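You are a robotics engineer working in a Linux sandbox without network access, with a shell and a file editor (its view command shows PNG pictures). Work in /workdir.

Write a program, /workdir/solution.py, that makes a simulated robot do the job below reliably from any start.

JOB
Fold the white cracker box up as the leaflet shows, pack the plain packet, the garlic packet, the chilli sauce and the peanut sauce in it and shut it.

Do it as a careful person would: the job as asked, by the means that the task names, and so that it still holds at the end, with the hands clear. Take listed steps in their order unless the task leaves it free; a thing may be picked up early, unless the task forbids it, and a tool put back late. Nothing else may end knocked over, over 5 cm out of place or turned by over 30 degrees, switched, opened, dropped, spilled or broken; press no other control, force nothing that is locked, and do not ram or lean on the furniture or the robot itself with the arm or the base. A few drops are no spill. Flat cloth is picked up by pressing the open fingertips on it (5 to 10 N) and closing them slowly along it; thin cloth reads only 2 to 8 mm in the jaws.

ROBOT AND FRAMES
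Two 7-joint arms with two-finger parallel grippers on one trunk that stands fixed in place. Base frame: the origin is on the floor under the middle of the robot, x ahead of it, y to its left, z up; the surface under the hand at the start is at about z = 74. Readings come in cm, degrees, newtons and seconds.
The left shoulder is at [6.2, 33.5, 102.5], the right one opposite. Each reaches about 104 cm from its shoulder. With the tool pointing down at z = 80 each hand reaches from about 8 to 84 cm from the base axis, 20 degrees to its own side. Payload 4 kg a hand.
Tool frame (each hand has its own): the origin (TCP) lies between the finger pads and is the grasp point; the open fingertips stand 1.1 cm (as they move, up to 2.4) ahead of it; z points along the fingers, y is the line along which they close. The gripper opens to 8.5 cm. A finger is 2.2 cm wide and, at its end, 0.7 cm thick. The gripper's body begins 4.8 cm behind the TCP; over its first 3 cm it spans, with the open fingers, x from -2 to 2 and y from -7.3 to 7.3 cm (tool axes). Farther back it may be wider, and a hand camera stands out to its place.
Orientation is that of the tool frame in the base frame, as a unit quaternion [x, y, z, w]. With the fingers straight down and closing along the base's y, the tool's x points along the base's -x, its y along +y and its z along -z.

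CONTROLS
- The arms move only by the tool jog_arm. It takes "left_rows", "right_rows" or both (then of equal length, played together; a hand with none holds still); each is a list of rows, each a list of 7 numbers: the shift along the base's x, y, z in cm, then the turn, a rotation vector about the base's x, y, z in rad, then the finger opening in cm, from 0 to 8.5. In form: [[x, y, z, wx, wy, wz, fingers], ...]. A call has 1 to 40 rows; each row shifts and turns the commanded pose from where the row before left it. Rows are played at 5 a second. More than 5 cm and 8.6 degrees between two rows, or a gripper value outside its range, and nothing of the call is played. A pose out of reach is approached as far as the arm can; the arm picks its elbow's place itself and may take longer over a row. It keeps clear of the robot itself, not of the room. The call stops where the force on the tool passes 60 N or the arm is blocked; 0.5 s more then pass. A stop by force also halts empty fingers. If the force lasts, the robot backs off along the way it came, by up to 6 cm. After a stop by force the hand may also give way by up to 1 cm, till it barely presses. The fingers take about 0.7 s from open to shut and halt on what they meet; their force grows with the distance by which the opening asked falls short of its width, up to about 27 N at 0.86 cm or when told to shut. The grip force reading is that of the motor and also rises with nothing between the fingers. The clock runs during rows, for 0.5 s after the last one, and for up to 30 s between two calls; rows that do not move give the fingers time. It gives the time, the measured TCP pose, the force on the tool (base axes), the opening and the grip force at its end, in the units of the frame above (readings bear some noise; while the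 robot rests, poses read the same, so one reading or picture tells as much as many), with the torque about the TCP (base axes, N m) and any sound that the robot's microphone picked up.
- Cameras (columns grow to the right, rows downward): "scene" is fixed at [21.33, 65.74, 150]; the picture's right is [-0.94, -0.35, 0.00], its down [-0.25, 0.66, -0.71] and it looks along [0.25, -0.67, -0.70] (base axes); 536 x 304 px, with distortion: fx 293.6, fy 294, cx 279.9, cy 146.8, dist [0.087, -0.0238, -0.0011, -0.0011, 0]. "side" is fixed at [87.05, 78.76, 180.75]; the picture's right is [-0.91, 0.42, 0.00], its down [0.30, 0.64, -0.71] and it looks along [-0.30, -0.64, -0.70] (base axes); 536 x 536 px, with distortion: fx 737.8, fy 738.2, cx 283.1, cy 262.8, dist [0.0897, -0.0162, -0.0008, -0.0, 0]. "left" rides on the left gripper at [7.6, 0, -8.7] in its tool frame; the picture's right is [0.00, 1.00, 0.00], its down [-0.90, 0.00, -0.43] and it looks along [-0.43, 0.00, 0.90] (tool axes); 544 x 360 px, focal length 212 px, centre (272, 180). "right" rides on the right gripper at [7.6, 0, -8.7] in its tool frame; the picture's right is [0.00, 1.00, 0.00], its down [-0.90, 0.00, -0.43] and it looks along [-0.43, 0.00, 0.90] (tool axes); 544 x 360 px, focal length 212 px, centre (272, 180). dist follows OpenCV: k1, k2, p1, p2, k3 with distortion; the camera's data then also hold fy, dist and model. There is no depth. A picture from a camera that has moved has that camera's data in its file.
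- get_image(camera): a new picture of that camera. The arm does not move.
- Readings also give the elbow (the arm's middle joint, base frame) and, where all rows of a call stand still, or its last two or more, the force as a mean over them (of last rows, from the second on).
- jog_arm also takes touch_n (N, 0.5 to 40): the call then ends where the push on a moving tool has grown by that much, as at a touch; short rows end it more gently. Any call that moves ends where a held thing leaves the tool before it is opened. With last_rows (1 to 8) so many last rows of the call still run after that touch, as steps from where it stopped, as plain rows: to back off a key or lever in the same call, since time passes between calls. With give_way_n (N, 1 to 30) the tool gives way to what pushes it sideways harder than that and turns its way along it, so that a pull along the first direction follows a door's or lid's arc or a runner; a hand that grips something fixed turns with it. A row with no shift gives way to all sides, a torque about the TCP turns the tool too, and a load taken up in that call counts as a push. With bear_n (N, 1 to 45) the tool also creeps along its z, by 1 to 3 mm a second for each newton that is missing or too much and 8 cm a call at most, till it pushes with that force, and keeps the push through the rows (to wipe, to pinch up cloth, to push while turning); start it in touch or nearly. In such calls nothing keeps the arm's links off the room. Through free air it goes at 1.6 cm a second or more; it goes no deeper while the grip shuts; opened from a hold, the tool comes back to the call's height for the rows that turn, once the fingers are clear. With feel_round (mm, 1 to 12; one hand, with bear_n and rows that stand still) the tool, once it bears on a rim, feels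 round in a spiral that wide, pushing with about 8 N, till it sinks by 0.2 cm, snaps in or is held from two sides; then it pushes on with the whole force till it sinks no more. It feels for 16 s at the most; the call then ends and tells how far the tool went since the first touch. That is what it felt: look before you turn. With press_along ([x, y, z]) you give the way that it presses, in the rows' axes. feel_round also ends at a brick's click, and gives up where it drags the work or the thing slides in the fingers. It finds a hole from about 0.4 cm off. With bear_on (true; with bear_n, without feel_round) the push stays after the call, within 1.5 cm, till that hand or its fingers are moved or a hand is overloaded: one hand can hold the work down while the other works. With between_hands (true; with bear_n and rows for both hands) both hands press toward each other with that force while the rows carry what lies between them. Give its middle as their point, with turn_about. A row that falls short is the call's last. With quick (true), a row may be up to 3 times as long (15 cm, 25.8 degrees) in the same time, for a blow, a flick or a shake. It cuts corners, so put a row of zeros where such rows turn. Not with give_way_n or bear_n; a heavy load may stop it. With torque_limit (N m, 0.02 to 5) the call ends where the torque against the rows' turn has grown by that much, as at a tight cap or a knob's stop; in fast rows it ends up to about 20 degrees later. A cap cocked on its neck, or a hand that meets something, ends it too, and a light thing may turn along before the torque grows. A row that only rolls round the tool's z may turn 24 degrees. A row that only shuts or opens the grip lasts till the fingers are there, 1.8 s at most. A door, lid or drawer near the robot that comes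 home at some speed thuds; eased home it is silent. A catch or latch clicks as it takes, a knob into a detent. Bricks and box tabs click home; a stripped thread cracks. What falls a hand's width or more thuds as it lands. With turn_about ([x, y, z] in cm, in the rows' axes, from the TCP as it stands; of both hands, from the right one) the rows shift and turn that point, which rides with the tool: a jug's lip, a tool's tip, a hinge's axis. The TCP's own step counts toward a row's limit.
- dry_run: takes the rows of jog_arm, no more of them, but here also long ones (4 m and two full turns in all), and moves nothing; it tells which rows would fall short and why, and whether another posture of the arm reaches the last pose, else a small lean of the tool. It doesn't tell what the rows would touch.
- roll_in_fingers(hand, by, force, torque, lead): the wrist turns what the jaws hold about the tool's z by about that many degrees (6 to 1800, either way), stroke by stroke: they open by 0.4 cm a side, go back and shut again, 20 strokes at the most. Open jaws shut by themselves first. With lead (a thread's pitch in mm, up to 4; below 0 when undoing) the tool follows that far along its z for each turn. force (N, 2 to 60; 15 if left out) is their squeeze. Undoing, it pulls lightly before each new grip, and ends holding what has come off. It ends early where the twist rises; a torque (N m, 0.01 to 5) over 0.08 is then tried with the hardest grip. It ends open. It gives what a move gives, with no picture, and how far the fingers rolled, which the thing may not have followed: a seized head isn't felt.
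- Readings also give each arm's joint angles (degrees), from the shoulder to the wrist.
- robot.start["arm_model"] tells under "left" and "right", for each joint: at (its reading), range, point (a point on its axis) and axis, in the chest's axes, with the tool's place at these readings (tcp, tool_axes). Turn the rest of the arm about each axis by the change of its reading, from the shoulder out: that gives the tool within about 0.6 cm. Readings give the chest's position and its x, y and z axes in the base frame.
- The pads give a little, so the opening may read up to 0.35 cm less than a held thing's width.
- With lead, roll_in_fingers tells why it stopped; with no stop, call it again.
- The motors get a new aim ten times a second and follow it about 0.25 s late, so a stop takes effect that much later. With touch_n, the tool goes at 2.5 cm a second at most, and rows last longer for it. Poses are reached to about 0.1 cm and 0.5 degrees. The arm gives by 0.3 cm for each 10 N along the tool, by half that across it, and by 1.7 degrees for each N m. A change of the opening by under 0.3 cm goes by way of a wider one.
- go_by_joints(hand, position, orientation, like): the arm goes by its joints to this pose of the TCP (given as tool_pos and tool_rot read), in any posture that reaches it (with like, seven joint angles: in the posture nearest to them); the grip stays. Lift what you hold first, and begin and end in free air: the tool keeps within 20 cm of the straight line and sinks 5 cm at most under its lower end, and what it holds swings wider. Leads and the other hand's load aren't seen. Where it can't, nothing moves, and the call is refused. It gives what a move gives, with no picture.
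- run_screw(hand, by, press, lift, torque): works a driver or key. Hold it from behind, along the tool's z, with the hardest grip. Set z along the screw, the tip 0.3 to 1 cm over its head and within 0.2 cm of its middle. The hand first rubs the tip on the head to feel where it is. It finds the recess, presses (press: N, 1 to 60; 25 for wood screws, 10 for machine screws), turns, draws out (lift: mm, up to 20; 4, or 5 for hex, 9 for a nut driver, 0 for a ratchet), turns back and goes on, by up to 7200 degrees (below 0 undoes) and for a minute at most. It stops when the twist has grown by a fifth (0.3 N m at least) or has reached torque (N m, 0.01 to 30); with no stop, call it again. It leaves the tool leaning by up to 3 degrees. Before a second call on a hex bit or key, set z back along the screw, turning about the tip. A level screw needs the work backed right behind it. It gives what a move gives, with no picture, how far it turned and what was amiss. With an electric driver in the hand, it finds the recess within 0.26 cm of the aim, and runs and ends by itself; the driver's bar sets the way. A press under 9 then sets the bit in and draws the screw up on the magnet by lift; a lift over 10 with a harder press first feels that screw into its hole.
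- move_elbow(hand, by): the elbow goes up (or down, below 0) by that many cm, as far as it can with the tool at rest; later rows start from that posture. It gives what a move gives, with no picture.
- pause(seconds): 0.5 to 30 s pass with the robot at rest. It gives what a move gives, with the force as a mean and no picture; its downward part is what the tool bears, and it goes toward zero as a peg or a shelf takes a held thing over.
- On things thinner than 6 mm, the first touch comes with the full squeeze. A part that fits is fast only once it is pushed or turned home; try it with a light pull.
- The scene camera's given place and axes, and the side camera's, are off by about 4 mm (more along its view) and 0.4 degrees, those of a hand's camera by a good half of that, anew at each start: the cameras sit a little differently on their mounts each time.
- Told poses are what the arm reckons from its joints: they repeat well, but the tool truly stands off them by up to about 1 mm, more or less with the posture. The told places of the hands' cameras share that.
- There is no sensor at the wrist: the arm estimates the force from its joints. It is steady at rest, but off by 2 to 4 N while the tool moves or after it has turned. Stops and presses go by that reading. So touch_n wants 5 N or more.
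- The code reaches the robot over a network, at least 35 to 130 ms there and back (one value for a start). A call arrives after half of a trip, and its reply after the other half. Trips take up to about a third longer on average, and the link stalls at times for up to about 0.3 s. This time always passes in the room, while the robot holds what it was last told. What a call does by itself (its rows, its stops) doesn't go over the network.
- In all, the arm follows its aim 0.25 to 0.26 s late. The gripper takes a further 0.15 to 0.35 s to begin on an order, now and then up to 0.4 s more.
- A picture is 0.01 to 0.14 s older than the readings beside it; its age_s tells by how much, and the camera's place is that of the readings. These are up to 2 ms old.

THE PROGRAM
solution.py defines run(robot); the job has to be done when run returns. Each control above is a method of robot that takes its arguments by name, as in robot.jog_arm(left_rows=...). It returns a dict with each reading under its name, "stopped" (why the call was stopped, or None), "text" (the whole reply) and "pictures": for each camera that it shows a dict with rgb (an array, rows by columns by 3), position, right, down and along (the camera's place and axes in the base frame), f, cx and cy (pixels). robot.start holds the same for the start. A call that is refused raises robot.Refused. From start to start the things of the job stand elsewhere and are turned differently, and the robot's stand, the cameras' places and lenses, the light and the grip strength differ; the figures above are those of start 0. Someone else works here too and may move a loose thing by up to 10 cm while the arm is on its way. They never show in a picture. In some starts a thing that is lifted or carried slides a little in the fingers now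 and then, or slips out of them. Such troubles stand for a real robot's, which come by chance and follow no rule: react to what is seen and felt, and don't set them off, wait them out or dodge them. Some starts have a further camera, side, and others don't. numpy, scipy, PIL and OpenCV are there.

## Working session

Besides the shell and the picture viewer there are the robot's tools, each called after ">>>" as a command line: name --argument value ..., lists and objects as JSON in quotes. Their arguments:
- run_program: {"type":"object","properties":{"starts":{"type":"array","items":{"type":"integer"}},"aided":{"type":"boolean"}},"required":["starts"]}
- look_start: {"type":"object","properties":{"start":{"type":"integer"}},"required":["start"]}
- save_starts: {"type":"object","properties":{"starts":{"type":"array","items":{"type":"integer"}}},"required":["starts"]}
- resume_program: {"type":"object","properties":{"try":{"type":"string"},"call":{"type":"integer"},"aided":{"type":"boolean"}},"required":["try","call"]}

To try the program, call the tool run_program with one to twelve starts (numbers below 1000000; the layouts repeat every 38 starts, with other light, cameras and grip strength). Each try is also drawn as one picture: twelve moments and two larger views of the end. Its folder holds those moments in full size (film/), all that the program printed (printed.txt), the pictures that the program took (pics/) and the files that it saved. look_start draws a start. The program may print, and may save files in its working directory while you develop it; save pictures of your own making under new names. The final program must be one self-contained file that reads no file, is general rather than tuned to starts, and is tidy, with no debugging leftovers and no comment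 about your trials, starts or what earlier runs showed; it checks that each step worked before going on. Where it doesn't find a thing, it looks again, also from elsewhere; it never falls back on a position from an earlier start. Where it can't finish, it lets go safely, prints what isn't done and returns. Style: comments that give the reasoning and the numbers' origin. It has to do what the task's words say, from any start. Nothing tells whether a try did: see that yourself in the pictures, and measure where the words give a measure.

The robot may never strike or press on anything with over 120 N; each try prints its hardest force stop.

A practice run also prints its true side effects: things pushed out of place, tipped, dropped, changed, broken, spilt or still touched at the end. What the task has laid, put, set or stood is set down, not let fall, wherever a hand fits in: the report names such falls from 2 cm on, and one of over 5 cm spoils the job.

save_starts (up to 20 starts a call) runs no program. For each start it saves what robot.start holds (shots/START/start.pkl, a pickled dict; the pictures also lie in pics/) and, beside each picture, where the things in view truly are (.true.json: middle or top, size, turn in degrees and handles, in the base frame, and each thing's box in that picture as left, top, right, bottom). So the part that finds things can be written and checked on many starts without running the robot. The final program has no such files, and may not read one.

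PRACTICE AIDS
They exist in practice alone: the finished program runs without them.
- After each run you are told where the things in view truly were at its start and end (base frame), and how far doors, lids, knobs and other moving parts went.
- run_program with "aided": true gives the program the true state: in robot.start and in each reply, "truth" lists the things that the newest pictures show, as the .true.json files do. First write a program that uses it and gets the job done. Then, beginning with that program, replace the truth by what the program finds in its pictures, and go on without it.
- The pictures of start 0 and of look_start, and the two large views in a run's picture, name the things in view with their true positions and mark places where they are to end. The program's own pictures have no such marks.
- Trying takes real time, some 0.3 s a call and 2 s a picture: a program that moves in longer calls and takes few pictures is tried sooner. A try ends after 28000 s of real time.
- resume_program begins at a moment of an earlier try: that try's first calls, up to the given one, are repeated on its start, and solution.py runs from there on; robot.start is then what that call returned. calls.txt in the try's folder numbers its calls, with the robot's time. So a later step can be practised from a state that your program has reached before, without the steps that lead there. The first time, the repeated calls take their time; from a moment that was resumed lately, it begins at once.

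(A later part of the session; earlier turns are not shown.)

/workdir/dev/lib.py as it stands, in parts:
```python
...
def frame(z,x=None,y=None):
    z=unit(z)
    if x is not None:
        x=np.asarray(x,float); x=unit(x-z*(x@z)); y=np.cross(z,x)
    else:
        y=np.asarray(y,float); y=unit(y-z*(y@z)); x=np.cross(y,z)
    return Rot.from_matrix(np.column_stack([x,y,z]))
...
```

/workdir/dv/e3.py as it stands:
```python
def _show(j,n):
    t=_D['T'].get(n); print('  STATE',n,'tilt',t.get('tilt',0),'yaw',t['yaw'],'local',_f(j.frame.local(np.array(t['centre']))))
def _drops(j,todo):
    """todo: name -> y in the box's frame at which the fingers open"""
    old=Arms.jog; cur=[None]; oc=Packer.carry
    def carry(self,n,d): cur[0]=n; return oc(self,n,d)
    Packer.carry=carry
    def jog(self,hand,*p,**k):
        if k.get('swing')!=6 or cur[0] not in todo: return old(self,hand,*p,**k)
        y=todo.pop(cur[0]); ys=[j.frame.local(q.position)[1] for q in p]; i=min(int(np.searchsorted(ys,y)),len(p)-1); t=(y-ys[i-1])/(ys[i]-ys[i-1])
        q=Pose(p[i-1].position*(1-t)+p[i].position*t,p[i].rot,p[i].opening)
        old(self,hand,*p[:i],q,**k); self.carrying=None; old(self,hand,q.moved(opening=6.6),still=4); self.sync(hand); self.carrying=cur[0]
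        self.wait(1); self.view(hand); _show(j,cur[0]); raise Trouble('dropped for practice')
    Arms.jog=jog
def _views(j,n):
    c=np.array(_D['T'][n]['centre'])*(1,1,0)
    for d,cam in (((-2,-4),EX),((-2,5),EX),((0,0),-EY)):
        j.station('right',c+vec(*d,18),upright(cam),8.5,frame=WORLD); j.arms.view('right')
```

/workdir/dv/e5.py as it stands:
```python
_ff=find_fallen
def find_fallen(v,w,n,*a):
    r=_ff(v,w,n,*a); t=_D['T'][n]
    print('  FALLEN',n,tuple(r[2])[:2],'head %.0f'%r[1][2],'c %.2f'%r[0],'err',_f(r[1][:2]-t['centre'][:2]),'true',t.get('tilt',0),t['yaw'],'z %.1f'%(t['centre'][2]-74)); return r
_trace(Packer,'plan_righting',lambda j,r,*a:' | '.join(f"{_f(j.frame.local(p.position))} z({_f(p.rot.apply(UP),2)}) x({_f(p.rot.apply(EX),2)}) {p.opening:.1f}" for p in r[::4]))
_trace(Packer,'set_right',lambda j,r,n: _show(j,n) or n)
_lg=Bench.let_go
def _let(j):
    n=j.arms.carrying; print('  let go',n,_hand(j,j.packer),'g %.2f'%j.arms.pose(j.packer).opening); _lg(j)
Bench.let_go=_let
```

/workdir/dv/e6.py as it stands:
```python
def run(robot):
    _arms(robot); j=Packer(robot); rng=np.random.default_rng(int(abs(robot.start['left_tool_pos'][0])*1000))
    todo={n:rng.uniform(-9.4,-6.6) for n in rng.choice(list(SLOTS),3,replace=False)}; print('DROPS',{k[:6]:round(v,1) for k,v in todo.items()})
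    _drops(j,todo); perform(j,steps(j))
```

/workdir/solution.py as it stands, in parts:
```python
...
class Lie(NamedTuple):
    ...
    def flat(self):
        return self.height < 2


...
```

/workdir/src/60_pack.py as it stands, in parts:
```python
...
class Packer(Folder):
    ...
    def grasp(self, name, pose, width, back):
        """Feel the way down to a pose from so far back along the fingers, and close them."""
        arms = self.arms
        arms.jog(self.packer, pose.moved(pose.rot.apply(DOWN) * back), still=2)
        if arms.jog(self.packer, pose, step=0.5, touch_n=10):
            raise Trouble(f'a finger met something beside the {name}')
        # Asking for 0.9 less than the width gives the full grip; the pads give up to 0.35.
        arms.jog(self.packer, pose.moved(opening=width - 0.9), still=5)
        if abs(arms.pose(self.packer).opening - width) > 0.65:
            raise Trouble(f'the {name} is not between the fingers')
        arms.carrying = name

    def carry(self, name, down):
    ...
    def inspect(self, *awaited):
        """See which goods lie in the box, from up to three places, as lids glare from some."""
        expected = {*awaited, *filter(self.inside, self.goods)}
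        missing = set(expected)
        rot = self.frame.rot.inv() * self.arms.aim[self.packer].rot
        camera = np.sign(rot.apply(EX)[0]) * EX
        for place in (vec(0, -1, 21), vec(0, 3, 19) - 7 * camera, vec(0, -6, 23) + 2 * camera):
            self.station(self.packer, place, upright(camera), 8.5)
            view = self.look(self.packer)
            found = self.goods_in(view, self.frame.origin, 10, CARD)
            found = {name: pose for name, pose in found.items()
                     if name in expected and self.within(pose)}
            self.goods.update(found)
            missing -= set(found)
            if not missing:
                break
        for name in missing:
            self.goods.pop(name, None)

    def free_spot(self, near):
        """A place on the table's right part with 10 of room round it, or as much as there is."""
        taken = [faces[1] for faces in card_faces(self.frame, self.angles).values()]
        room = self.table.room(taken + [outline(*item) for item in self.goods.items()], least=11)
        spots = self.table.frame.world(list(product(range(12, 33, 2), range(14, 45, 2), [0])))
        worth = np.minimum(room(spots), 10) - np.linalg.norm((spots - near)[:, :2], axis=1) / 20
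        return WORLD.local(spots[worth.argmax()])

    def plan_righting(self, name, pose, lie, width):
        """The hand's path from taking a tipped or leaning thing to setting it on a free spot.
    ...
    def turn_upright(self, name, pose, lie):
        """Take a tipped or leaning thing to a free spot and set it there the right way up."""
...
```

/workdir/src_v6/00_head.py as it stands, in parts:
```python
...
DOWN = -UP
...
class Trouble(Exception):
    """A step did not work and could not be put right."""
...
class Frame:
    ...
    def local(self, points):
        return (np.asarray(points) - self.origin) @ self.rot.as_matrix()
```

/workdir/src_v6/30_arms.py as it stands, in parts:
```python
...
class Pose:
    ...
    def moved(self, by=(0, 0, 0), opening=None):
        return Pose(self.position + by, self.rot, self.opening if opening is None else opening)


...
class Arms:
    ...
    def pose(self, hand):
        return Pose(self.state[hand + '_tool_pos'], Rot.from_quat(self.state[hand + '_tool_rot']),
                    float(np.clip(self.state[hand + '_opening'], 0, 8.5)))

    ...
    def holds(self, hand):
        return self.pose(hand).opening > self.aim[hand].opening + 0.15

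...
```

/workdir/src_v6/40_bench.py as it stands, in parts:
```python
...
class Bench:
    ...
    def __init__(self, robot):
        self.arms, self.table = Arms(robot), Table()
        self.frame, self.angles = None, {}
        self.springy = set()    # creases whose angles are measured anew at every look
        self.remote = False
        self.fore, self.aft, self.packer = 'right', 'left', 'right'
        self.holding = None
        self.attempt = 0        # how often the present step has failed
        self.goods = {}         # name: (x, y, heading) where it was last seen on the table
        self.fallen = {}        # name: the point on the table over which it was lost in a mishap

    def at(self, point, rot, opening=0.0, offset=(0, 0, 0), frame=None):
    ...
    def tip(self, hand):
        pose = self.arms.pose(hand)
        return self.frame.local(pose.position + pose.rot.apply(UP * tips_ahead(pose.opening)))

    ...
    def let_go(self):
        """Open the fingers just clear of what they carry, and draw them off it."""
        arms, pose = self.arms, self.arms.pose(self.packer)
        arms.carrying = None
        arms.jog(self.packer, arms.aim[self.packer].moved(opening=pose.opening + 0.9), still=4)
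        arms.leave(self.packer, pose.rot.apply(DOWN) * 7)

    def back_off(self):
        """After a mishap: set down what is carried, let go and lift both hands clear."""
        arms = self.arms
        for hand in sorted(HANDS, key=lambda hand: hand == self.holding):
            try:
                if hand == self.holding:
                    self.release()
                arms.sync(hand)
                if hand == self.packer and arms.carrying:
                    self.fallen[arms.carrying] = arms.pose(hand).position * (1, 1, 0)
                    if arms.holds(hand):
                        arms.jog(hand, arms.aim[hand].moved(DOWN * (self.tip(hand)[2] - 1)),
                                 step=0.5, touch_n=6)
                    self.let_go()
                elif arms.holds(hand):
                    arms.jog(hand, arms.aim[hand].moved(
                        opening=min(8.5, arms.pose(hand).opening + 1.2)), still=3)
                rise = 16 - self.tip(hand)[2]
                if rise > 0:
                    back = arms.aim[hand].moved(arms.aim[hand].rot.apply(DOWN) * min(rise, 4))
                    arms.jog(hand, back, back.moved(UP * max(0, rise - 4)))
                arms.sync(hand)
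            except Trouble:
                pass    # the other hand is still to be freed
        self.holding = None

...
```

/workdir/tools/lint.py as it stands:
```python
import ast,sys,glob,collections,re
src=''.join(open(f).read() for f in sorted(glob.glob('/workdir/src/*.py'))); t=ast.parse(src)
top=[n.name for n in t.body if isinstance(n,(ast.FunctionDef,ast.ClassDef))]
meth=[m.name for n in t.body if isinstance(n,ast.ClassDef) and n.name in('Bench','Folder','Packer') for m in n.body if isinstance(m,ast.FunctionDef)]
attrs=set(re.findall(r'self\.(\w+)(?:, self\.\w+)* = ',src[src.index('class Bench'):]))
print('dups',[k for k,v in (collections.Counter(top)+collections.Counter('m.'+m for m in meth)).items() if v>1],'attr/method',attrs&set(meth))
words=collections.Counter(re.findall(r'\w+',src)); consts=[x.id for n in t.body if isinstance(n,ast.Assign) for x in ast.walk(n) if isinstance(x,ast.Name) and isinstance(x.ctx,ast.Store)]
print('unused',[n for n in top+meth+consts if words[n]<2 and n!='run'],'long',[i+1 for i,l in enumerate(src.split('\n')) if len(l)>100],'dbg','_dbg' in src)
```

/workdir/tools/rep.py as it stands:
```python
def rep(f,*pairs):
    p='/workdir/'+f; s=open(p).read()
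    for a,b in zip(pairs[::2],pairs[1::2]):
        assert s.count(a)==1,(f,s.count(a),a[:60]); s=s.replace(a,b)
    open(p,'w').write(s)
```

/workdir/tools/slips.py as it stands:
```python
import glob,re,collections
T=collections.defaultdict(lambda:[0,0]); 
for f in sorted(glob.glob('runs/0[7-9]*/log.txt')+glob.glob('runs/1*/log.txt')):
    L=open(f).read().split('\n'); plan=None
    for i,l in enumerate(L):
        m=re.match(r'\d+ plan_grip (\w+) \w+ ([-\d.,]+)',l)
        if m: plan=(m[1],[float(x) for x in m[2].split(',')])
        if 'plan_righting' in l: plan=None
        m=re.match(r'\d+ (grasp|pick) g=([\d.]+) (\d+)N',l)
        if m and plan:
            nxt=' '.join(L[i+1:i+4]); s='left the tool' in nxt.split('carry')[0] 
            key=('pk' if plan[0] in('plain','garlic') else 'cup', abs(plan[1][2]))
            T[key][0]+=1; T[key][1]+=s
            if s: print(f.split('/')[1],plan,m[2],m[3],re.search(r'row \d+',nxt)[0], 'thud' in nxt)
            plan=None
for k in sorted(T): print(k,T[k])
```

View /workdir/runs/105_start2585/film.png

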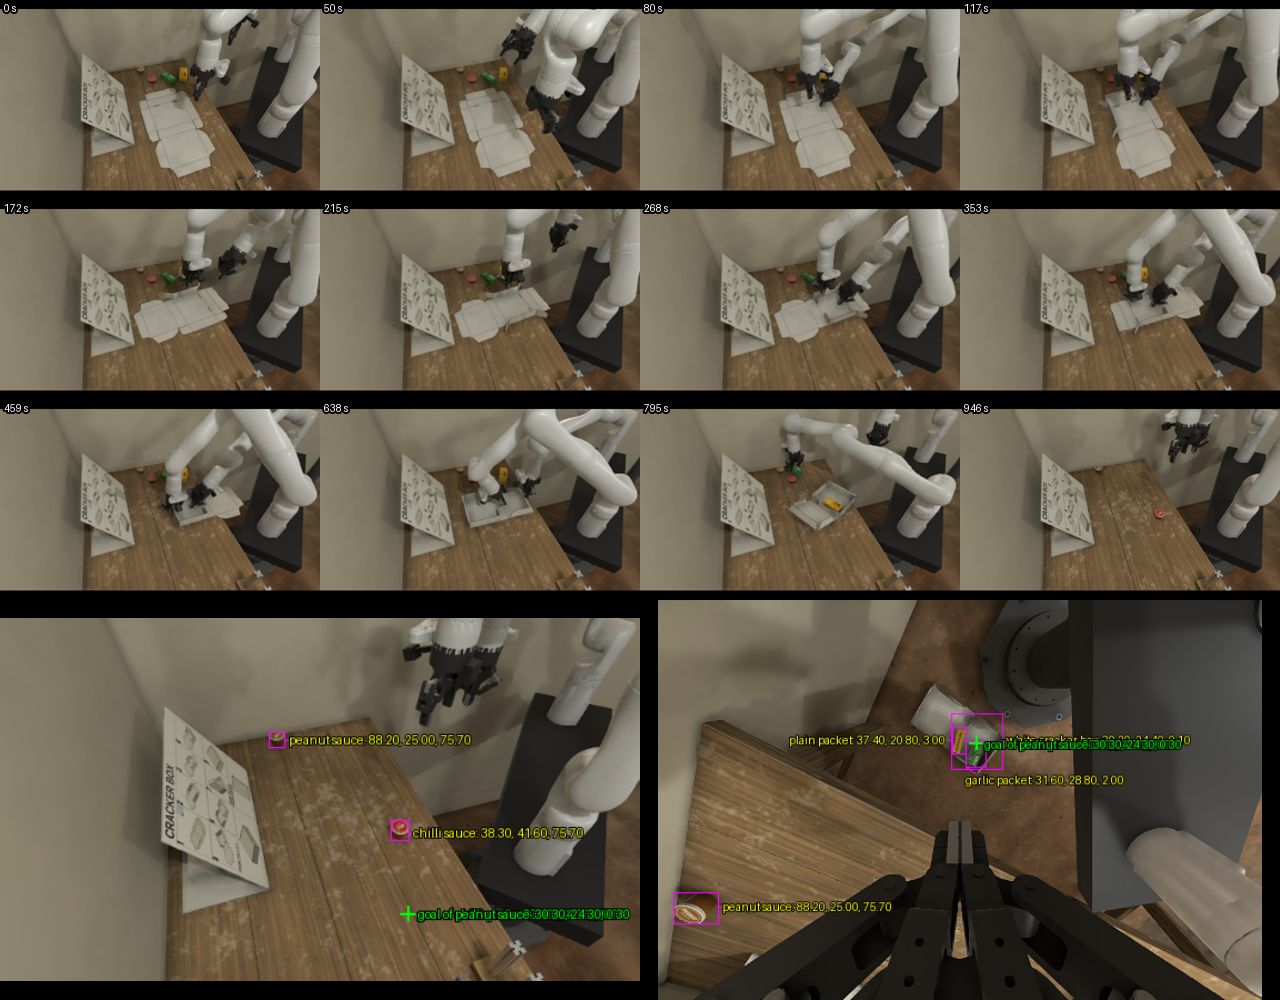

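```bash
cd /workdir; python3 tools/slips.py | head -9; grep -B6 -A3 "left the tool; the" runs/105_start2503/log.txt | awk '/plan_grip/{f=1} f' | cut -c1-140 | head -14; for r in 102_start2421 103_start2421 105_start2421 102_start2503 102_start2544 103_start2544 102_start2462 103_start2462 102_start2626 103_start2626; do echo "## $r: $(grep 'grasp g=\|left the tool; the c.*[0-9]$\|for practice' runs/$r/log.txt | awk '/grasp/{printf "%s ", $3} /TEXT/{if($2>280) printf "SLIP(%s) ",$6} /practice/{printf "forced "}')"; done
```

```text
088_start842 ('chilli', [0.0, 0.0, -8.0, 0.0, 7.0]) 4.67 31 row 9 False
093_start1627 ('garlic', [16.8, 0.0, 0.0, 0.0, 7.0]) 4.84 31 row 13 False
096_start1391 ('peanut', [0.0, 0.0, 0.0, 0.0, 7.0]) 4.73 34 row 7 False
102_start2421 ('plain', [166.3, 0.0, 8.0, 0.0, 7.0]) 5.14 19 row 8 False
103_start2462 ('garlic', [-46.7, -10.0, -8.0, -1.6, 7.0]) 5.15 20 row 8 False
103_start2544 ('plain', [45.3, 20.0, -8.0, 1.6, 7.0]) 5.20 32 row 7 False
105_start2503 ('plain', [42.4, 0.0, 0.0, 0.0, 7.0]) 4.65 25 row 8 False
('cup', 0.0) [122, 1]
('cup', 8.0) [14, 1]
328 plan_grip plain packet 42.4,0.0,0.0,0.0,7.0 way 0 
331 notice pl err(0.1,0.1,-1) true in box(0.8,-21.1,1.7,49) 
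333 notice pl err(0.1,-0.0,0) true in box(0.8,-21.1,1.7,49) 
336 grasp g=4.65 25N 
  TEXT 337 stopped in row 8 (right hand): the held thing left the tool; the commanded pose is now the measured one 4,4,3 -1,2,-1
337 FAIL 17 e(-0.0,0.0,-0.1) 
Could not pack the plain packet: a move of the right hand ended early: stopped in row 8 (right hand): the held thing left the tool; the comm
  let go plain packet r(-0.2,-13.3,7.8) F(-1,2,-1) g 4.12
343 look r e(-0.0,-0.0,-0.2) 101/133  
  FALLEN plain packet (1.85, 0.0) head 43 c 0.94 err 0.2,0.1 true 0 43.0 z 1.7
## 102_start2421: g=5.14 SLIP(8) g=5.14 g=4.92 forced g=3.37 g=4.92 g=4.74 g=4.66 forced g=4.33 g=4.33 g=4.37 
## 103_start2421: g=5.14 forced g=4.40 g=4.37 g=4.44 
## 105_start2421: g=4.92 forced 
## 102_start2503: g=4.75 forced g=3.33 g=4.65 g=4.65 g=5.12 g=4.72 forced g=4.72 g=4.72 forced g=4.72 
## 102_start2544: g=5.16 forced g=4.96 g=4.88 g=4.84 forced g=4.48 g=4.36 
## 103_start2544: g=5.20 SLIP(7) g=5.16 g=4.84 forced g=4.36 g=4.36 
## 102_start2462: g=5.15 forced g=4.92 g=4.92 g=5.15 g=4.67 forced g=4.67 g=4.67 forced g=5.35 
## 103_start2462: g=5.15 forced g=4.92 SLIP(17) g=4.92 g=5.15 SLIP(8) g=5.15 g=4.67 forced g=4.60 SLIP(21) 
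## 102_start2626: g=5.15 g=4.91 forced g=3.35 g=4.91 g=4.68 forced g=4.32 g=4.37 
## 103_start2626: g=5.15 g=4.91 forced g=3.33 g=4.91 g=4.73 forced g=4.32 g=4.37 g=4.37 g=4.37 
```

```bash
cd /workdir; export OMP_NUM_THREADS=1 OPENBLAS_NUM_THREADS=1; python3 - <<'E'
import sys; sys.path.insert(0,'tools')
from rep import rep
rep('src/40_bench.py',
"""        self.fallen = {}        # name: the point on the table over which it was lost in a mishap
""","""        self.taken_at = None    # where the thing in the fingers was picked up
        self.fallen = {}        # name: the point on the table near which it was lost in a mishap
""",
"""                    self.fallen[arms.carrying] = arms.pose(hand).position * (1, 1, 0)
                    if arms.holds(hand):
                        arms.jog(hand, arms.aim[hand].moved(DOWN * (self.tip(hand)[2] - 1)),
                                 step=0.5, touch_n=6)
                    self.let_go()
""","""                    self.give_up_load()
""",
"""    def back_off(self):
""","""    def give_up_load(self):
        \"\"\"Set a carried thing down where the hand is, or note where it has slipped out.\"\"\"
        arms, hand = self.arms, self.packer
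        place = self.fallen[arms.carrying] = arms.pose(hand).position * (1, 1, 0)
        if arms.holds(hand):
            arms.jog(hand, arms.aim[hand].moved(DOWN * (self.tip(hand)[2] - 1)),
                     step=0.5, touch_n=6)
        else:
            # A loss is told some 0.7 s late, and in that time the hand goes on by up to 9.
            back = self.taken_at * (1, 1, 0) - place
            self.fallen[arms.carrying] = place + back * 6 / max(6, np.linalg.norm(back))
        self.let_go()

    def back_off(self):
""")
rep('src/60_pack.py',"        arms.carrying = name\n","        arms.carrying, self.taken_at = name, pose.position\n",
"""            self.goods.pop(name, None)
            # A true match has 0.7 or more. With less, the thing is sought all over the table.
            if contrast < 0.5 or lie.flat():
                self.goods.update({name: pose} if contrast >= 0.5 else {})
                del self.fallen[name]
                return
            self.fallen[name] = self.turn_upright(name, pose, lie)
        raise Trouble(f'the {name} does not stay upright')
""","""            self.goods.pop(name, None)
            if contrast < 0.5:      # a true match has 0.7 or more: seek it all over the table
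                break
            if lie.flat():
                self.goods[name] = pose
                break
            self.fallen[name] = self.turn_upright(name, pose, lie)
        else:
            raise Trouble(f'the {name} does not stay upright')
        del self.fallen[name]
""")
rep('dv/e3.py',"        y=todo.pop(cur[0]); ys=[j.frame.local(q.position)[1] for q in p];","        y=todo.pop(cur[0]); ys=[j.frame.local(q.position)[1] for q in p]\n        if not ys[0]<y<ys[-1]: return old(self,hand,*p,**k)\n       ")
E
python3 tools/lint.py; cat src/20_vision.py | head -150
```

```text
dups [] attr/method set()
unused [] long [] dbg False
# ---------------------------------------------------------------------------------------
# Seeing. Ratios of the colour channels do not change in shadow: log(R/B) is about 0.6
# higher on the wooden table than on the white card, whatever the light's cast.
# ---------------------------------------------------------------------------------------

# Where the open or shut fingers can be in a hand camera's picture (columns, rows).
OWN_FINGERS = np.array([[(0, 360), (0, 275), (120, 250), (160, 200), (200, 205), (195, 300),
                         (349, 300), (344, 205), (384, 200), (424, 250), (544, 275), (544, 360)],
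                        [(0, 360), (0, 330), (130, 285), (215, 250), (245, 205), (260, 205),
                         (284, 205), (299, 205), (329, 250), (414, 285), (544, 330), (544, 360)]])
BLEED = 0.5         # pixels by which bright card seems to reach beyond its edge
MAP_STEP = 0.5      # cell size of the views from above
MAP_X, MAP_Y = np.meshgrid(np.arange(10, 110, MAP_STEP), np.arange(-70, 100, MAP_STEP),
                           indexing='ij')
MAP = np.dstack([MAP_X, MAP_Y, np.full_like(MAP_X, TABLE_Z)])


class View:
    """A picture with its camera. `mount` corrects a hand camera's told place."""

    def __init__(self, camera, picture, opening=0.0, mount=None):
        self.camera, self.told = camera, picture
        self.hand = camera if camera in HANDS else None
        self.mount = np.zeros(6) if mount is None else mount
        self.axes = np.array([picture['right'], picture['down'], picture['along']], float)
        self.focal = vec(picture['f'], picture.get('fy') or picture['f'])
        self.centre = vec(picture['cx'], picture['cy'])
        log = np.log(cv2.GaussianBlur(picture['rgb'].astype(np.float32), (0, 0), 0.7) + 4)
        # Channels: warmth, redness (green against the mean of red and blue), brightness.
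        self.colour = np.dstack([log[..., 0] - log[..., 2],
                                 (log[..., 0] + log[..., 2]) / 2 - log[..., 1], log.mean(2)])
        if self.hand:
            own = np.zeros(log.shape[:2], np.uint8)
            cv2.fillPoly(own, [OWN_FINGERS[int(opening < 1)]], 1)
            if 1 <= opening < 8:
                own[200:] = 1
            self.colour[own > 0] = np.nan

    def place(self, mount=None):
        mount = self.mount if mount is None else mount
        return (self.told['position'] + mount[:3] @ self.axes,
                Rot.from_rotvec(np.radians(mount[3:])).as_matrix() @ self.axes)

    def project(self, points, mount=None):
        eye, axes = self.place(mount)
        local = (points - eye) @ axes.T
        depth = np.where(local[..., 2] > 1, local[..., 2], np.nan)
        x, y = local[..., 0] / depth, local[..., 1] / depth
        if self.told.get('dist') is not None:
            k1, k2, p1, p2, k3 = self.told['dist']
            r = x * x + y * y
            r = np.where(r < 2.2, r, np.nan)    # farther out the lens formula folds back
            gain = 1 + k1 * r + k2 * r ** 2 + k3 * r ** 3
            x, y = (x * gain + 2 * p1 * x * y + p2 * (r + 2 * x * x),
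                    y * gain + p1 * (r + 2 * y * y) + 2 * p2 * x * y)
        return np.stack([x, y], -1) * self.focal + self.centre

    def rays(self, pixels):
        """The directions in which a hand camera sees the pixels."""
        flat = (pixels - self.centre) / self.focal
        return np.concatenate([flat, np.ones_like(flat[..., :1])], -1) @ self.place()[1]

    def sample(self, pixels):
        """Colours at a two-dimensional array of pixels; NaN where nothing is seen."""
        at = np.nan_to_num(pixels - 0.25, nan=-9).astype(np.float32)
        return cv2.remap(self.colour, at[..., 0], at[..., 1], cv2.INTER_LINEAR,
                         borderValue=(np.nan,) * 3)

    def at(self, points):
        return self.sample(self.project(points))


def paint(polygons):
    """Mask on the map's grid of polygons given in the base frame."""
    mask = np.zeros(MAP_X.shape, np.uint8)
    for polygon in polygons:
        cells = (polygon[:, :2] - MAP[0, 0, :2]) / MAP_STEP
        cv2.fillConvexPoly(mask, np.round(cells[:, ::-1] * 16).astype(np.int32), 1, shift=4)
    return mask


def footprint(frame, angles):
    return paint(faces[1] for faces in card_faces(frame, angles).values())


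def behind(eye, points, height=TABLE_Z):
    """Where the rays from the eye through the points meet a level plane."""
    return eye + (points - eye) * ((height - eye[2]) / (points - eye)[..., 2])[..., None]


def grown(mask, by):
    size = 2 * int(round(by / MAP_STEP)) + 1
    return cv2.dilate(mask, cv2.getStructuringElement(cv2.MORPH_ELLIPSE, (size, size)))


def search_box(view, frame, angles, turns, within):
    """Rough pose of the box so far round `frame`, and how well it matches (0 to 1).

    Tries the headings `turns` off that of `frame`, with the outline that the box shows there.
    """
    warmth = view.at(MAP + UP * CARD)[::2, ::2, 0]
    known = np.isfinite(warmth)
    if known.sum() < 500:
        return frame, 0.0
    low, high = np.percentile(warmth[known], (12, 85))
    pale = np.nan_to_num(np.clip(2.5 * ((low + high) / 2 - warmth) / (high - low), -1, 1))
    reach, best = 37, (frame, 0.0)  # the blank with its border lies within 37 of the origin
    pale = np.pad(pale.astype(np.float32), reach)
    middle, eye = np.array(MAP_X.shape) // 4, view.place()[0]
    shift = MAP[2 * middle[0], 2 * middle[1]] - frame.origin
    for yaw in frame.yaw + turns:
        faces = card_faces(Frame(*frame.origin[:2], yaw), angles)
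        inside = paint(behind(eye, both[1], TABLE_Z + CARD) + shift for both in faces.values())
        border = grown(inside, 2.5) - inside
        # Card inside and wood all round weigh the same, so a white wall scores nothing.
        pattern = cv2.blur(inside / inside.sum() - border / border.sum(), (2, 2))[::2, ::2] * 2
        pattern = pattern[middle[0] - reach:middle[0] + reach + 1,
                          middle[1] - reach:middle[1] + reach + 1]
        score = cv2.matchTemplate(pale, pattern.astype(np.float32), cv2.TM_CCORR)
        score[np.linalg.norm(MAP[::2, ::2] - frame.origin, axis=2) > within] = 0
        i, j = np.unravel_index(score.argmax(), score.shape)
        if score[i, j] > best[1]:
            best = Frame(*MAP[2 * i, 2 * j, :2], wrap(yaw)), float(score[i, j])
    return best


def silhouette(view, faces):
    mask = np.zeros(view.colour.shape[:2], np.uint8)
    for both in faces.values():
        corners = view.project(both.reshape(-1, 3))
        if np.isfinite(corners).all():
            hull = cv2.convexHull(np.round(corners.clip(-5000, 5000) * 16).astype(np.int32))
            cv2.fillConvexPoly(mask, hull, 1, shift=4)
    return mask


def crease_angle(view, frame, angles, wood, name):
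    """The angle of one crease at which the box covers most card and least wood in a view.

    Pale pixels count as card only where they join the box and the map `wood` says that wood lies
    behind them: the leaflet is as pale.
    """
    eye, rays = view.place()[0], view.rays(np.indices(view.colour.shape[1::-1]).T)
    cells = (behind(eye, eye + rays)[..., :2] - MAP[0, 0, :2]).astype(np.float32) / MAP_STEP
    backed = cv2.remap(wood.astype(np.uint8), cells[..., 1], cells[..., 0], cv2.INTER_NEAREST)
    warmth, light = view.colour[..., 0], view.colour[..., 2]
    inside = silhouette(view, card_faces(frame, angles)) > 0
    # Print and shade make much of the card warmer, nearly as warm as worn patches of the table.
    card, bright = np.nanpercentile(warmth[inside], 20), np.nanpercentile(light[inside], 75)
    pale = np.nan_to_num(np.clip((card + 0.3 - warmth) / 0.15, -2, 1))
```

```bash
cd /workdir; sed -n 150,314p src/20_vision.py; cat src/24_table.py; sed -n 1,100p src/26_goods.py
```

```text
    pale = np.nan_to_num(np.clip((card + 0.3 - warmth) / 0.15, -2, 1))
    parts = cv2.connectedComponents((inside | (pale > 0)).astype(np.uint8), connectivity=4)[1]
    other_hand = light < bright - 1.3
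    pale[(pale > 0) & (other_hand | (backed == 0) | (parts != parts[inside].max(initial=0)))] = 0
    tried = np.arange(0, 131, 4.0)
    score = np.array([pale[silhouette(view, card_faces(frame, {**angles, name: t})) > 0].sum()
                      for t in tried])
    # Of angles that look alike, the expected one is taken.
    return tried[(score - 0.5 * np.abs(tried - angles.get(name, 0))).argmax()]


def ear_angle(view, frame, angles, name):
    """The angle of an ear that stands in, by its brown upper edge over the white card; or None."""
    tried, ridges = np.arange(50, 121, 1.5), []
    for angle in tried:
        back, front = card_faces(frame, {**angles, name: angle})[name]
        edge = np.linspace(*(back + front)[1:3] / 2, 14)[3:]
        across = np.multiply.outer((-1.6, 0, 1.6), front[0] - back[0])
        before, on, after = view.at(edge + across[:, None])[..., 0]
        # Up to half of the edge may have wood behind it.
        ridges.append(np.percentile(np.nan_to_num(on - np.maximum(before, after)), 70))
    return tried[np.argmax(ridges)] if max(ridges) > 0.05 else None


def _rim_samples():
    """Points about 0.7 apart on every panel's outline, as weights of its corners."""
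    weights = {}
    for name, (_, _, _, outline) in PANELS.items():
        corners, eye = np.array(outline), np.eye(len(outline))
        at, along = [], []
        for a in range(len(corners)):
            b = (a + 1) % len(corners)
            count = int(np.linalg.norm(corners[b] - corners[a]) / 0.7)
            for t in (np.arange(count) + 1) / (count + 1):
                at.append(eye[a] * (1 - t) + eye[b] * t)
                along.append((eye[b] - eye[a]) / np.linalg.norm(corners[b] - corners[a]))
        weights[name] = np.array(at), np.array(along)
    return weights


RIM = _rim_samples()
RIM_PANEL = [name for name, (at, _) in RIM.items() for _ in at]


def _on_crease(name):
    """Which rim samples of a panel lie on its own crease or on that of a panel hanging on it."""
    points = RIM[name][0] @ np.array(PANELS[name][3])
    creases = [(crease, outward) for other, (parent, crease, outward, _) in PANELS.items()
               if name in (other, parent) and crease is not None]
    return np.any([np.abs((points - crease[:2]) @ outward[:2]) < 0.1 for crease, outward in creases]
                  + [np.zeros(len(points), bool)], axis=0)


RIM_CUT = ~np.concatenate([_on_crease(name) for name in PANELS])


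def rim_points(faces):
    return np.concatenate([RIM[name][0] @ both for name, both in faces.items()], axis=1)


def behind_card(eye, points, faces):
    """Which of the rays from the eye through the points meet the card."""
    rays, hit = points - eye, np.zeros(len(points), bool)
    for both in faces.values():
        for face in both:
            sides = rays @ np.cross(face - eye, np.roll(face, -1, 0) - eye).T
            hit |= (sides > 0).all(1) | (sides < 0).all(1)
    return hit


def skyline(view, faces):
    """The rim samples that bound the box in a view: index, face, pixel, outward normal."""
    eye, _ = view.place()
    points = rim_points(faces)
    along = np.concatenate([RIM[name][1] @ both[0] for name, both in faces.items()])
    middles = np.array([faces[name].mean((0, 1)) for name in RIM_PANEL])
    out = np.cross(points[0] - eye, along)
    out *= (np.sign(((points[0] - middles) * out).sum(1)) / np.linalg.norm(out, axis=1))[:, None]
    thick = (points[1] - points[0]) / CARD
    outer = ((thick * out).sum(1) > 0).astype(int)
    # A cut edge is as brown as the wood, so where it is in sight the white ends before it.
    across = points[0] - middles
    across -= along * (across * along).sum(1)[:, None]
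    across -= thick * (across * thick).sum(1)[:, None]
    brown = RIM_CUT & (((eye - points[0]) * across).sum(1) > 0)
    face, index = np.where(brown, 1 - outer, outer), np.arange(len(outer))
    strips = view.project(points.mean(0)[brown])
    points, outmost = points[face, index], points[outer, index]
    pixels = view.project(points)
    tangent = view.project(points + along * 0.1) - pixels
    normal = tangent[:, ::-1] * (1, -1) / np.linalg.norm(tangent, axis=1)[:, None]
    normal *= np.sign(((view.project(points + out * 0.1) - pixels) * normal).sum(1))[:, None]
    keep = np.isfinite(normal).all(1)
    keep &= brown | ~(np.linalg.norm(pixels[:, None] - strips, axis=2) < 4).any(1)
    for beyond in (0.08, 0.6):
        keep &= ~behind_card(eye, outmost + out * beyond, faces)
    return index[keep], face[keep], pixels[keep], normal[keep]


def card_edges(view, faces, reach):
    """Where card gives way to wood within `reach` pixels of the expected skyline."""
    index, face, pixels, normal = skyline(view, faces)
    if not len(index):
        return index, face, pixels, normal, np.zeros(0, bool), np.zeros(0, bool)
    steps = np.arange(-reach - 3, reach + 3.1, 0.5)
    colour = view.sample(pixels[:, None] + steps[:, None] * normal[:, None])
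    warmth, light = colour[..., 0], colour[..., 2]
    count = len(steps) - 12

    def band(values, start):
        return sum(values[:, start + k:start + k + count] for k in range(6)) / 6
    rise = band(warmth, 7) - band(warmth, 0)
    seen = np.isfinite(rise[:, count // 2])
    # The other hand is as colourless as card, but much darker than the wood beside it.
    rise = np.where(band(light, 0) > band(light, 7) - 0.45, np.nan_to_num(rise), 0)
    best = np.clip((rise - 0.004 * np.abs(steps[6:-6])).argmax(1), 1, count - 2)
    rows = np.arange(len(best))
    before, peak, after = (rise[rows, best + k] for k in (-1, 0, 1))
    found = (peak > 0.2) & (peak >= before) & (peak >= after)
    bend = np.minimum(before - 2 * peak + after, -1e-6)
    offset = steps[best + 6] + 0.25 * (before - after) / bend
    return index, face, pixels + offset[:, None] * normal, normal, found, seen


def fit_box(views, frame, angles, loose=(), calibrate=False, reaches=(12, 6, 3, 3)):
    """Fit the box's outline to views of one moment.

    `loose` names crease angles to measure as well; with `calibrate` the mounts of the hand
    cameras are corrected in place. Gives frame, angles and the numbers of rim samples that
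    were matched and that were in view.
    """
    loose, angles = list(loose), dict(angles)
    mounts = {v.hand: v.mount for v in views if v.hand} if calibrate else {}
    start = np.r_[frame.pose, BLEED, [angles.get(n, 0.0) for n in loose], *mounts.values()]
    prior = np.r_[start[:4 + len(loose)], np.zeros(6 * len(mounts))]
    # Spreads: pose, bleed (pixels), angles, and mounts as the job gives them (0.25, 0.25).
    spread = np.r_[3, 3, 8, 0.3, [8] * len(loose), [0.25] * 6 * len(mounts)]

    def unpack(p):
        angles.update(zip(loose, p[4:]))
        return (card_faces(Frame(*p[:3]), angles),
                dict(zip(mounts, p[4 + len(loose):].reshape(-1, 6))))

    def misses(p):
        faces, trial = unpack(p)
        points = rim_points(faces)
        return [((view.project(points[face, index], trial.get(view.hand)) - pixels) * normal)
                .sum(1) + p[3] for view, (index, face, pixels, normal, _, _) in zip(views, edges)]

    def residuals(p):
        # Stray edges count less and less. Neighbouring samples share most of their error, so
        # each is given no more weight than that of a reading good to 3 pixels.
        miss = np.concatenate([np.nan_to_num(m[e[4]]) for m, e in zip(misses(p), edges)])
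        soft = reach / 5
        return np.r_[np.sign(miss) * soft * np.sqrt(np.log1p((miss / soft) ** 2)) / 3,
                     (p - prior) / spread]

    p = start
    for reach in reaches:
        edges = [card_edges(view, unpack(p)[0], reach) for view in views]
        p = least_squares(residuals, p, x_scale=spread, max_nfev=12).x
        for hand, mount in unpack(p)[1].items():
            mounts[hand][:] = mount
    matched = sum((e[4] & (np.abs(m) < 1.5)).sum() for m, e in zip(misses(p), edges))
    return Frame(*p[:3]), angles, matched, sum(e[5].sum() for e in edges)


class Table:
    """What the views have shown of the table: free wood, its near edge and its right end."""

    def __init__(self):
        self.colour = {}    # camera: the wood's colour, taken from a ring round the blank
        self.free, self.card, self.clutter = np.zeros((3, *MAP_X.shape), bool)
        self.frame = None   # at the corner where the near edge meets the wall, x along the wall
        self.likeness = []

    def add(self, view, frame, over_racks=False):
        seen, card = view.at(MAP), footprint(frame, {})
        known = np.isfinite(seen[..., 0])
        ring = seen[(grown(card, 5) > grown(card, 1.5)) & known]
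        if len(ring) > (400 if view.camera in self.colour else 100):
            self.colour[view.camera] = np.median(ring, 0)
        self.card = grown(card, 1) > 0
        if view.camera in self.colour:
            off = cv2.blur(np.nan_to_num(seen - self.colour[view.camera]), (3, 3))
            known = (grown(1 - known.astype(np.uint8), 0.5) | grown(card, 1)) == 0
            # Shadows are warmer and darker. The floor is as warm as the table, but redder.
            wood = (np.abs(off - (0.1, 0, -0.2)) < (0.3, 0.04, 0.9)).all(2)
            self.free |= known & wood
            # Beyond the lid stand racks of thin posts, between which every cell shows wood in
            # some view. There one view from close above is enough to count a cell as taken.
            if over_racks:
                beyond = self.frame.local(MAP)[..., 1] > self.frame.local(frame.world(EY * 24))[1]
                self.clutter = known & ~wood & beyond
            likeness = np.exp(-((off / (0.25, 0.04, 0.8)) ** 2).sum(2))
            self.likeness.append(np.where(known, likeness, np.nan))

    def find_borders(self, frame):
        """The two square lines at which the views agree best that the wood ends."""
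        slopes = np.nansum([np.gradient(v) for v in self.likeness], axis=0)
        cells = MAP[..., :2] - frame.origin[:2]
        close = np.linalg.norm(cells, axis=2) < 70
        cells, slopes, free = cells[close], slopes[:, close].T, self.free[close]

        def border(normal, near, far, top=None):
            bins = np.arange(-far, -near, MAP_STEP)
            weights = slopes @ normal * (1 if top is None else top)
            rise = np.histogram(cells @ normal, bins, weights=weights)[0]
            rise = np.convolve(rise, (1, 2, 3, 3, 3, 2, 1), 'same') / 3
            if top is not None:     # a row of goods makes a line too, but has wood beyond it
                beyond = np.histogram(cells[top & free] @ normal + 3, bins)[0].cumsum()
                rise *= np.exp(-beyond * MAP_STEP ** 2 / 200)
            return rise.max(), bins[rise.argmax()] + MAP_STEP / 2
        best = 0
        for heading in frame.yaw + np.arange(-40, 41):
            inward, leftward = vec(*cs(heading)), vec(*cs(heading + 90))
            first, edge = border(inward, 6, 32)
            second, end = border(leftward, 25, 65, cells @ inward > edge)
            if first + second > best:
                best = first + second
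                self.frame = Frame(*(frame.origin[:2] + edge * inward + end * leftward), heading)

    def top(self):
        return self.frame.local(MAP)[..., 0] > 1.5

    def wood(self):
        return (self.free | self.card) & self.top()

    def room(self, outlines=(), least=2.0):
        """A function that gives the distance of points from whatever stands on the table
        and is at least so wide."""
        top = self.top()

        def without_specks(mask, size):
            return cv2.morphologyEx(mask.astype(np.uint8), cv2.MORPH_OPEN, np.ones((size, size)))
        # The racks' wooden feet reach about 3 beyond their posts.
        taken = without_specks(top & ~self.wood(), int(least / MAP_STEP))
        taken |= grown(without_specks(top & self.clutter, 2), 3)
        taken[self.card] = 0
        taken |= paint(outlines)
        field = (cv2.distanceTransform(1 - taken, cv2.DIST_L2, 5)
                 - cv2.distanceTransform(taken, cv2.DIST_L2, 5)) * MAP_STEP

        def room(points):
            cells = np.round((points[..., :2] - MAP[0, 0, :2]) / MAP_STEP).astype(int)
            cells = cells.clip(0, np.array(field.shape) - 1)
            return field[cells[..., 0], cells[..., 1]]
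        return room


# ---------------------------------------------------------------------------------------
# The goods. Colours are (warmth, redness) less those of the wood, as read off pictures.
# ---------------------------------------------------------------------------------------

PLAIN, GARLIC, CHILLI, PEANUT = 'plain packet', 'garlic packet', 'chilli sauce', 'peanut sauce'
PACKETS, CUPS = (PLAIN, GARLIC), (CHILLI, PEANUT)
GOODS_HEIGHT = 3.4
PACKET_HALF = vec(5.0, 2.5)
CUP_RADIUS = 2.4


def breadth(name):
    return 2 * (PACKET_HALF[1] if name in PACKETS else CUP_RADIUS)


def packet_corners(pose, base=0.0):
    corners = [(x, y, base + z) for x in (-1, 1) for y in (-1, 1) for z in (0, GOODS_HEIGHT)]
    return Frame(*pose).world(np.array(corners) * (*PACKET_HALF, 1))


def outline(name, pose):
    """Corners of a polygon round one of the goods on the table."""
    if name in PACKETS:
        return packet_corners(pose)[[0, 2, 6, 4]]
    return Frame(*pose).world([(*vec(*cs(a)) * CUP_RADIUS, 0) for a in range(0, 360, 30)])


def patches(view, wood, name):
    """Outlines, in pixels, of what may be the yellow or the green packet.

    Shadows beside a packet take on its colour, and glare bleaches it, so no one threshold does.
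    """
    warmth, redness, light = np.moveaxis(np.nan_to_num(view.colour - wood), -1, 0)
    hue = (light > -1.8) & (warmth > 0.15 if name == PLAIN else warmth < -0.1)
    plain, strong = hue & (redness < -0.13), hue & (redness < -0.24)
    glare = (light > 0.45) | (warmth < -0.35) & (light > -0.3)
    for mask in (plain, strong, plain | glare):
        mask = cv2.morphologyEx(mask.astype(np.uint8), cv2.MORPH_OPEN, np.ones((2, 2)),
                                anchor=(0, 0))
        mask = cv2.morphologyEx(mask, cv2.MORPH_CLOSE, np.ones((7, 7)))
        for contour in cv2.findContours(mask, cv2.RETR_EXTERNAL, cv2.CHAIN_APPROX_NONE)[0]:
            inside = cv2.fillPoly(np.zeros_like(mask), [contour], 1) > 0
            if inside.sum() > 70 and plain[inside].mean() > 0.4:
                yield contour[:, 0] + 0.75


def find_packet(view, wood, name, base=0.0):
    """(pose, doubt) of a packet; doubt is the misfit of its outline in cm."""
    eye = view.place()[0]
    ways = np.array([cs(angle) for angle in range(0, 360, 10)]).T
    best = None, np.inf
    for pixels in patches(view, wood, name):
        rays = view.rays(pixels)
        if rays[:, 2].max() > -0.2:
            continue
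        flat = behind(eye, eye + rays, TABLE_Z + base + 0.7 * GOODS_HEIGHT)[:, :2]
        middle, (first, second), yaw = cv2.minAreaRect(flat.astype(np.float32))
        extent = (pixels @ ways).max(0)
        scale = np.linalg.norm(eye - (*middle, TABLE_Z)) / view.focal[0]

        def misses(pose):
            corners = np.nan_to_num(view.project(packet_corners(pose, base)))
            return ((corners @ ways).max(0) - extent) * scale
        fit = least_squares(misses, (*middle, yaw + 90 * (second > first)), x_scale=(1, 1, 10),
                            loss='soft_l1', f_scale=0.2)
        doubt = np.sqrt(np.mean(fit.fun ** 2))
        if doubt < min(best[1], 1.5):
            best = vec(*fit.x[:2], wrap(fit.x[2], 180)), doubt
    return best


def find_cups(view, wood, around, span, base=0.0):
    """{name: pose} of the cups within `span` of a point, found by their white rims."""
    step = 0.2
    offsets = np.arange(-span, span + 0.01, step)
    grid = np.dstack(np.meshgrid(around[0] + offsets, around[1] + offsets,
                                 TABLE_Z + base + GOODS_HEIGHT, indexing='ij'))
    colour = view.at(grid) - wood
    white = (colour[..., 2] - colour[..., 0]).astype(np.float32)
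    rows, columns = np.indices(white.shape, np.float32)

    def ring(values, radius):
        return np.array([cv2.remap(values, columns + np.float32(s * radius / step),
                                   rows + np.float32(c * radius / step), cv2.INTER_LINEAR,
                                   borderValue=np.nan) for c, s in map(cs, range(0, 360, 18))])
    rim = np.max([ring(white, CUP_RADIUS - inset) for inset in (0.05, 0.2, 0.35)], axis=0)
    lid = cv2.blur(np.nan_to_num(colour, nan=-9).astype(np.float32), (13, 13))
    # A rim is about 0.7 whiter than the wood round it. In front of the box or the wall it stands
    # out only from its own lid, by 0.5 to 1.3; as print may too, that counts only where expected.
    expected = bool(base) | (np.linalg.norm(grid[..., :2] - around[:2], axis=2) < 1.5)
    found = {}
    for beside, least, where in ((0.5, 0.25, not base), (-0.9, 0.35, expected)):
        rise = np.nan_to_num(rim - ring(white, CUP_RADIUS + beside))
        # It must stand out nearly all round, and its lid must be red or brown, not a dark gap.
        score = np.percentile(rise, 20, axis=0) * where
        score[(lid < (-0.3, -0.07, -0.65)).any(2)] = 0
        while score.max() > least:
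            i, j = np.unravel_index(score.argmax(), score.shape)
```

```bash
cd /workdir; sed 's/rng.uniform(-9.4,-6.6)/rng.uniform(-19,-13)/' dv/e6.py > dv/e7.py; ./build e3.py e5.py e7.py; echo built
```

```text
built
```

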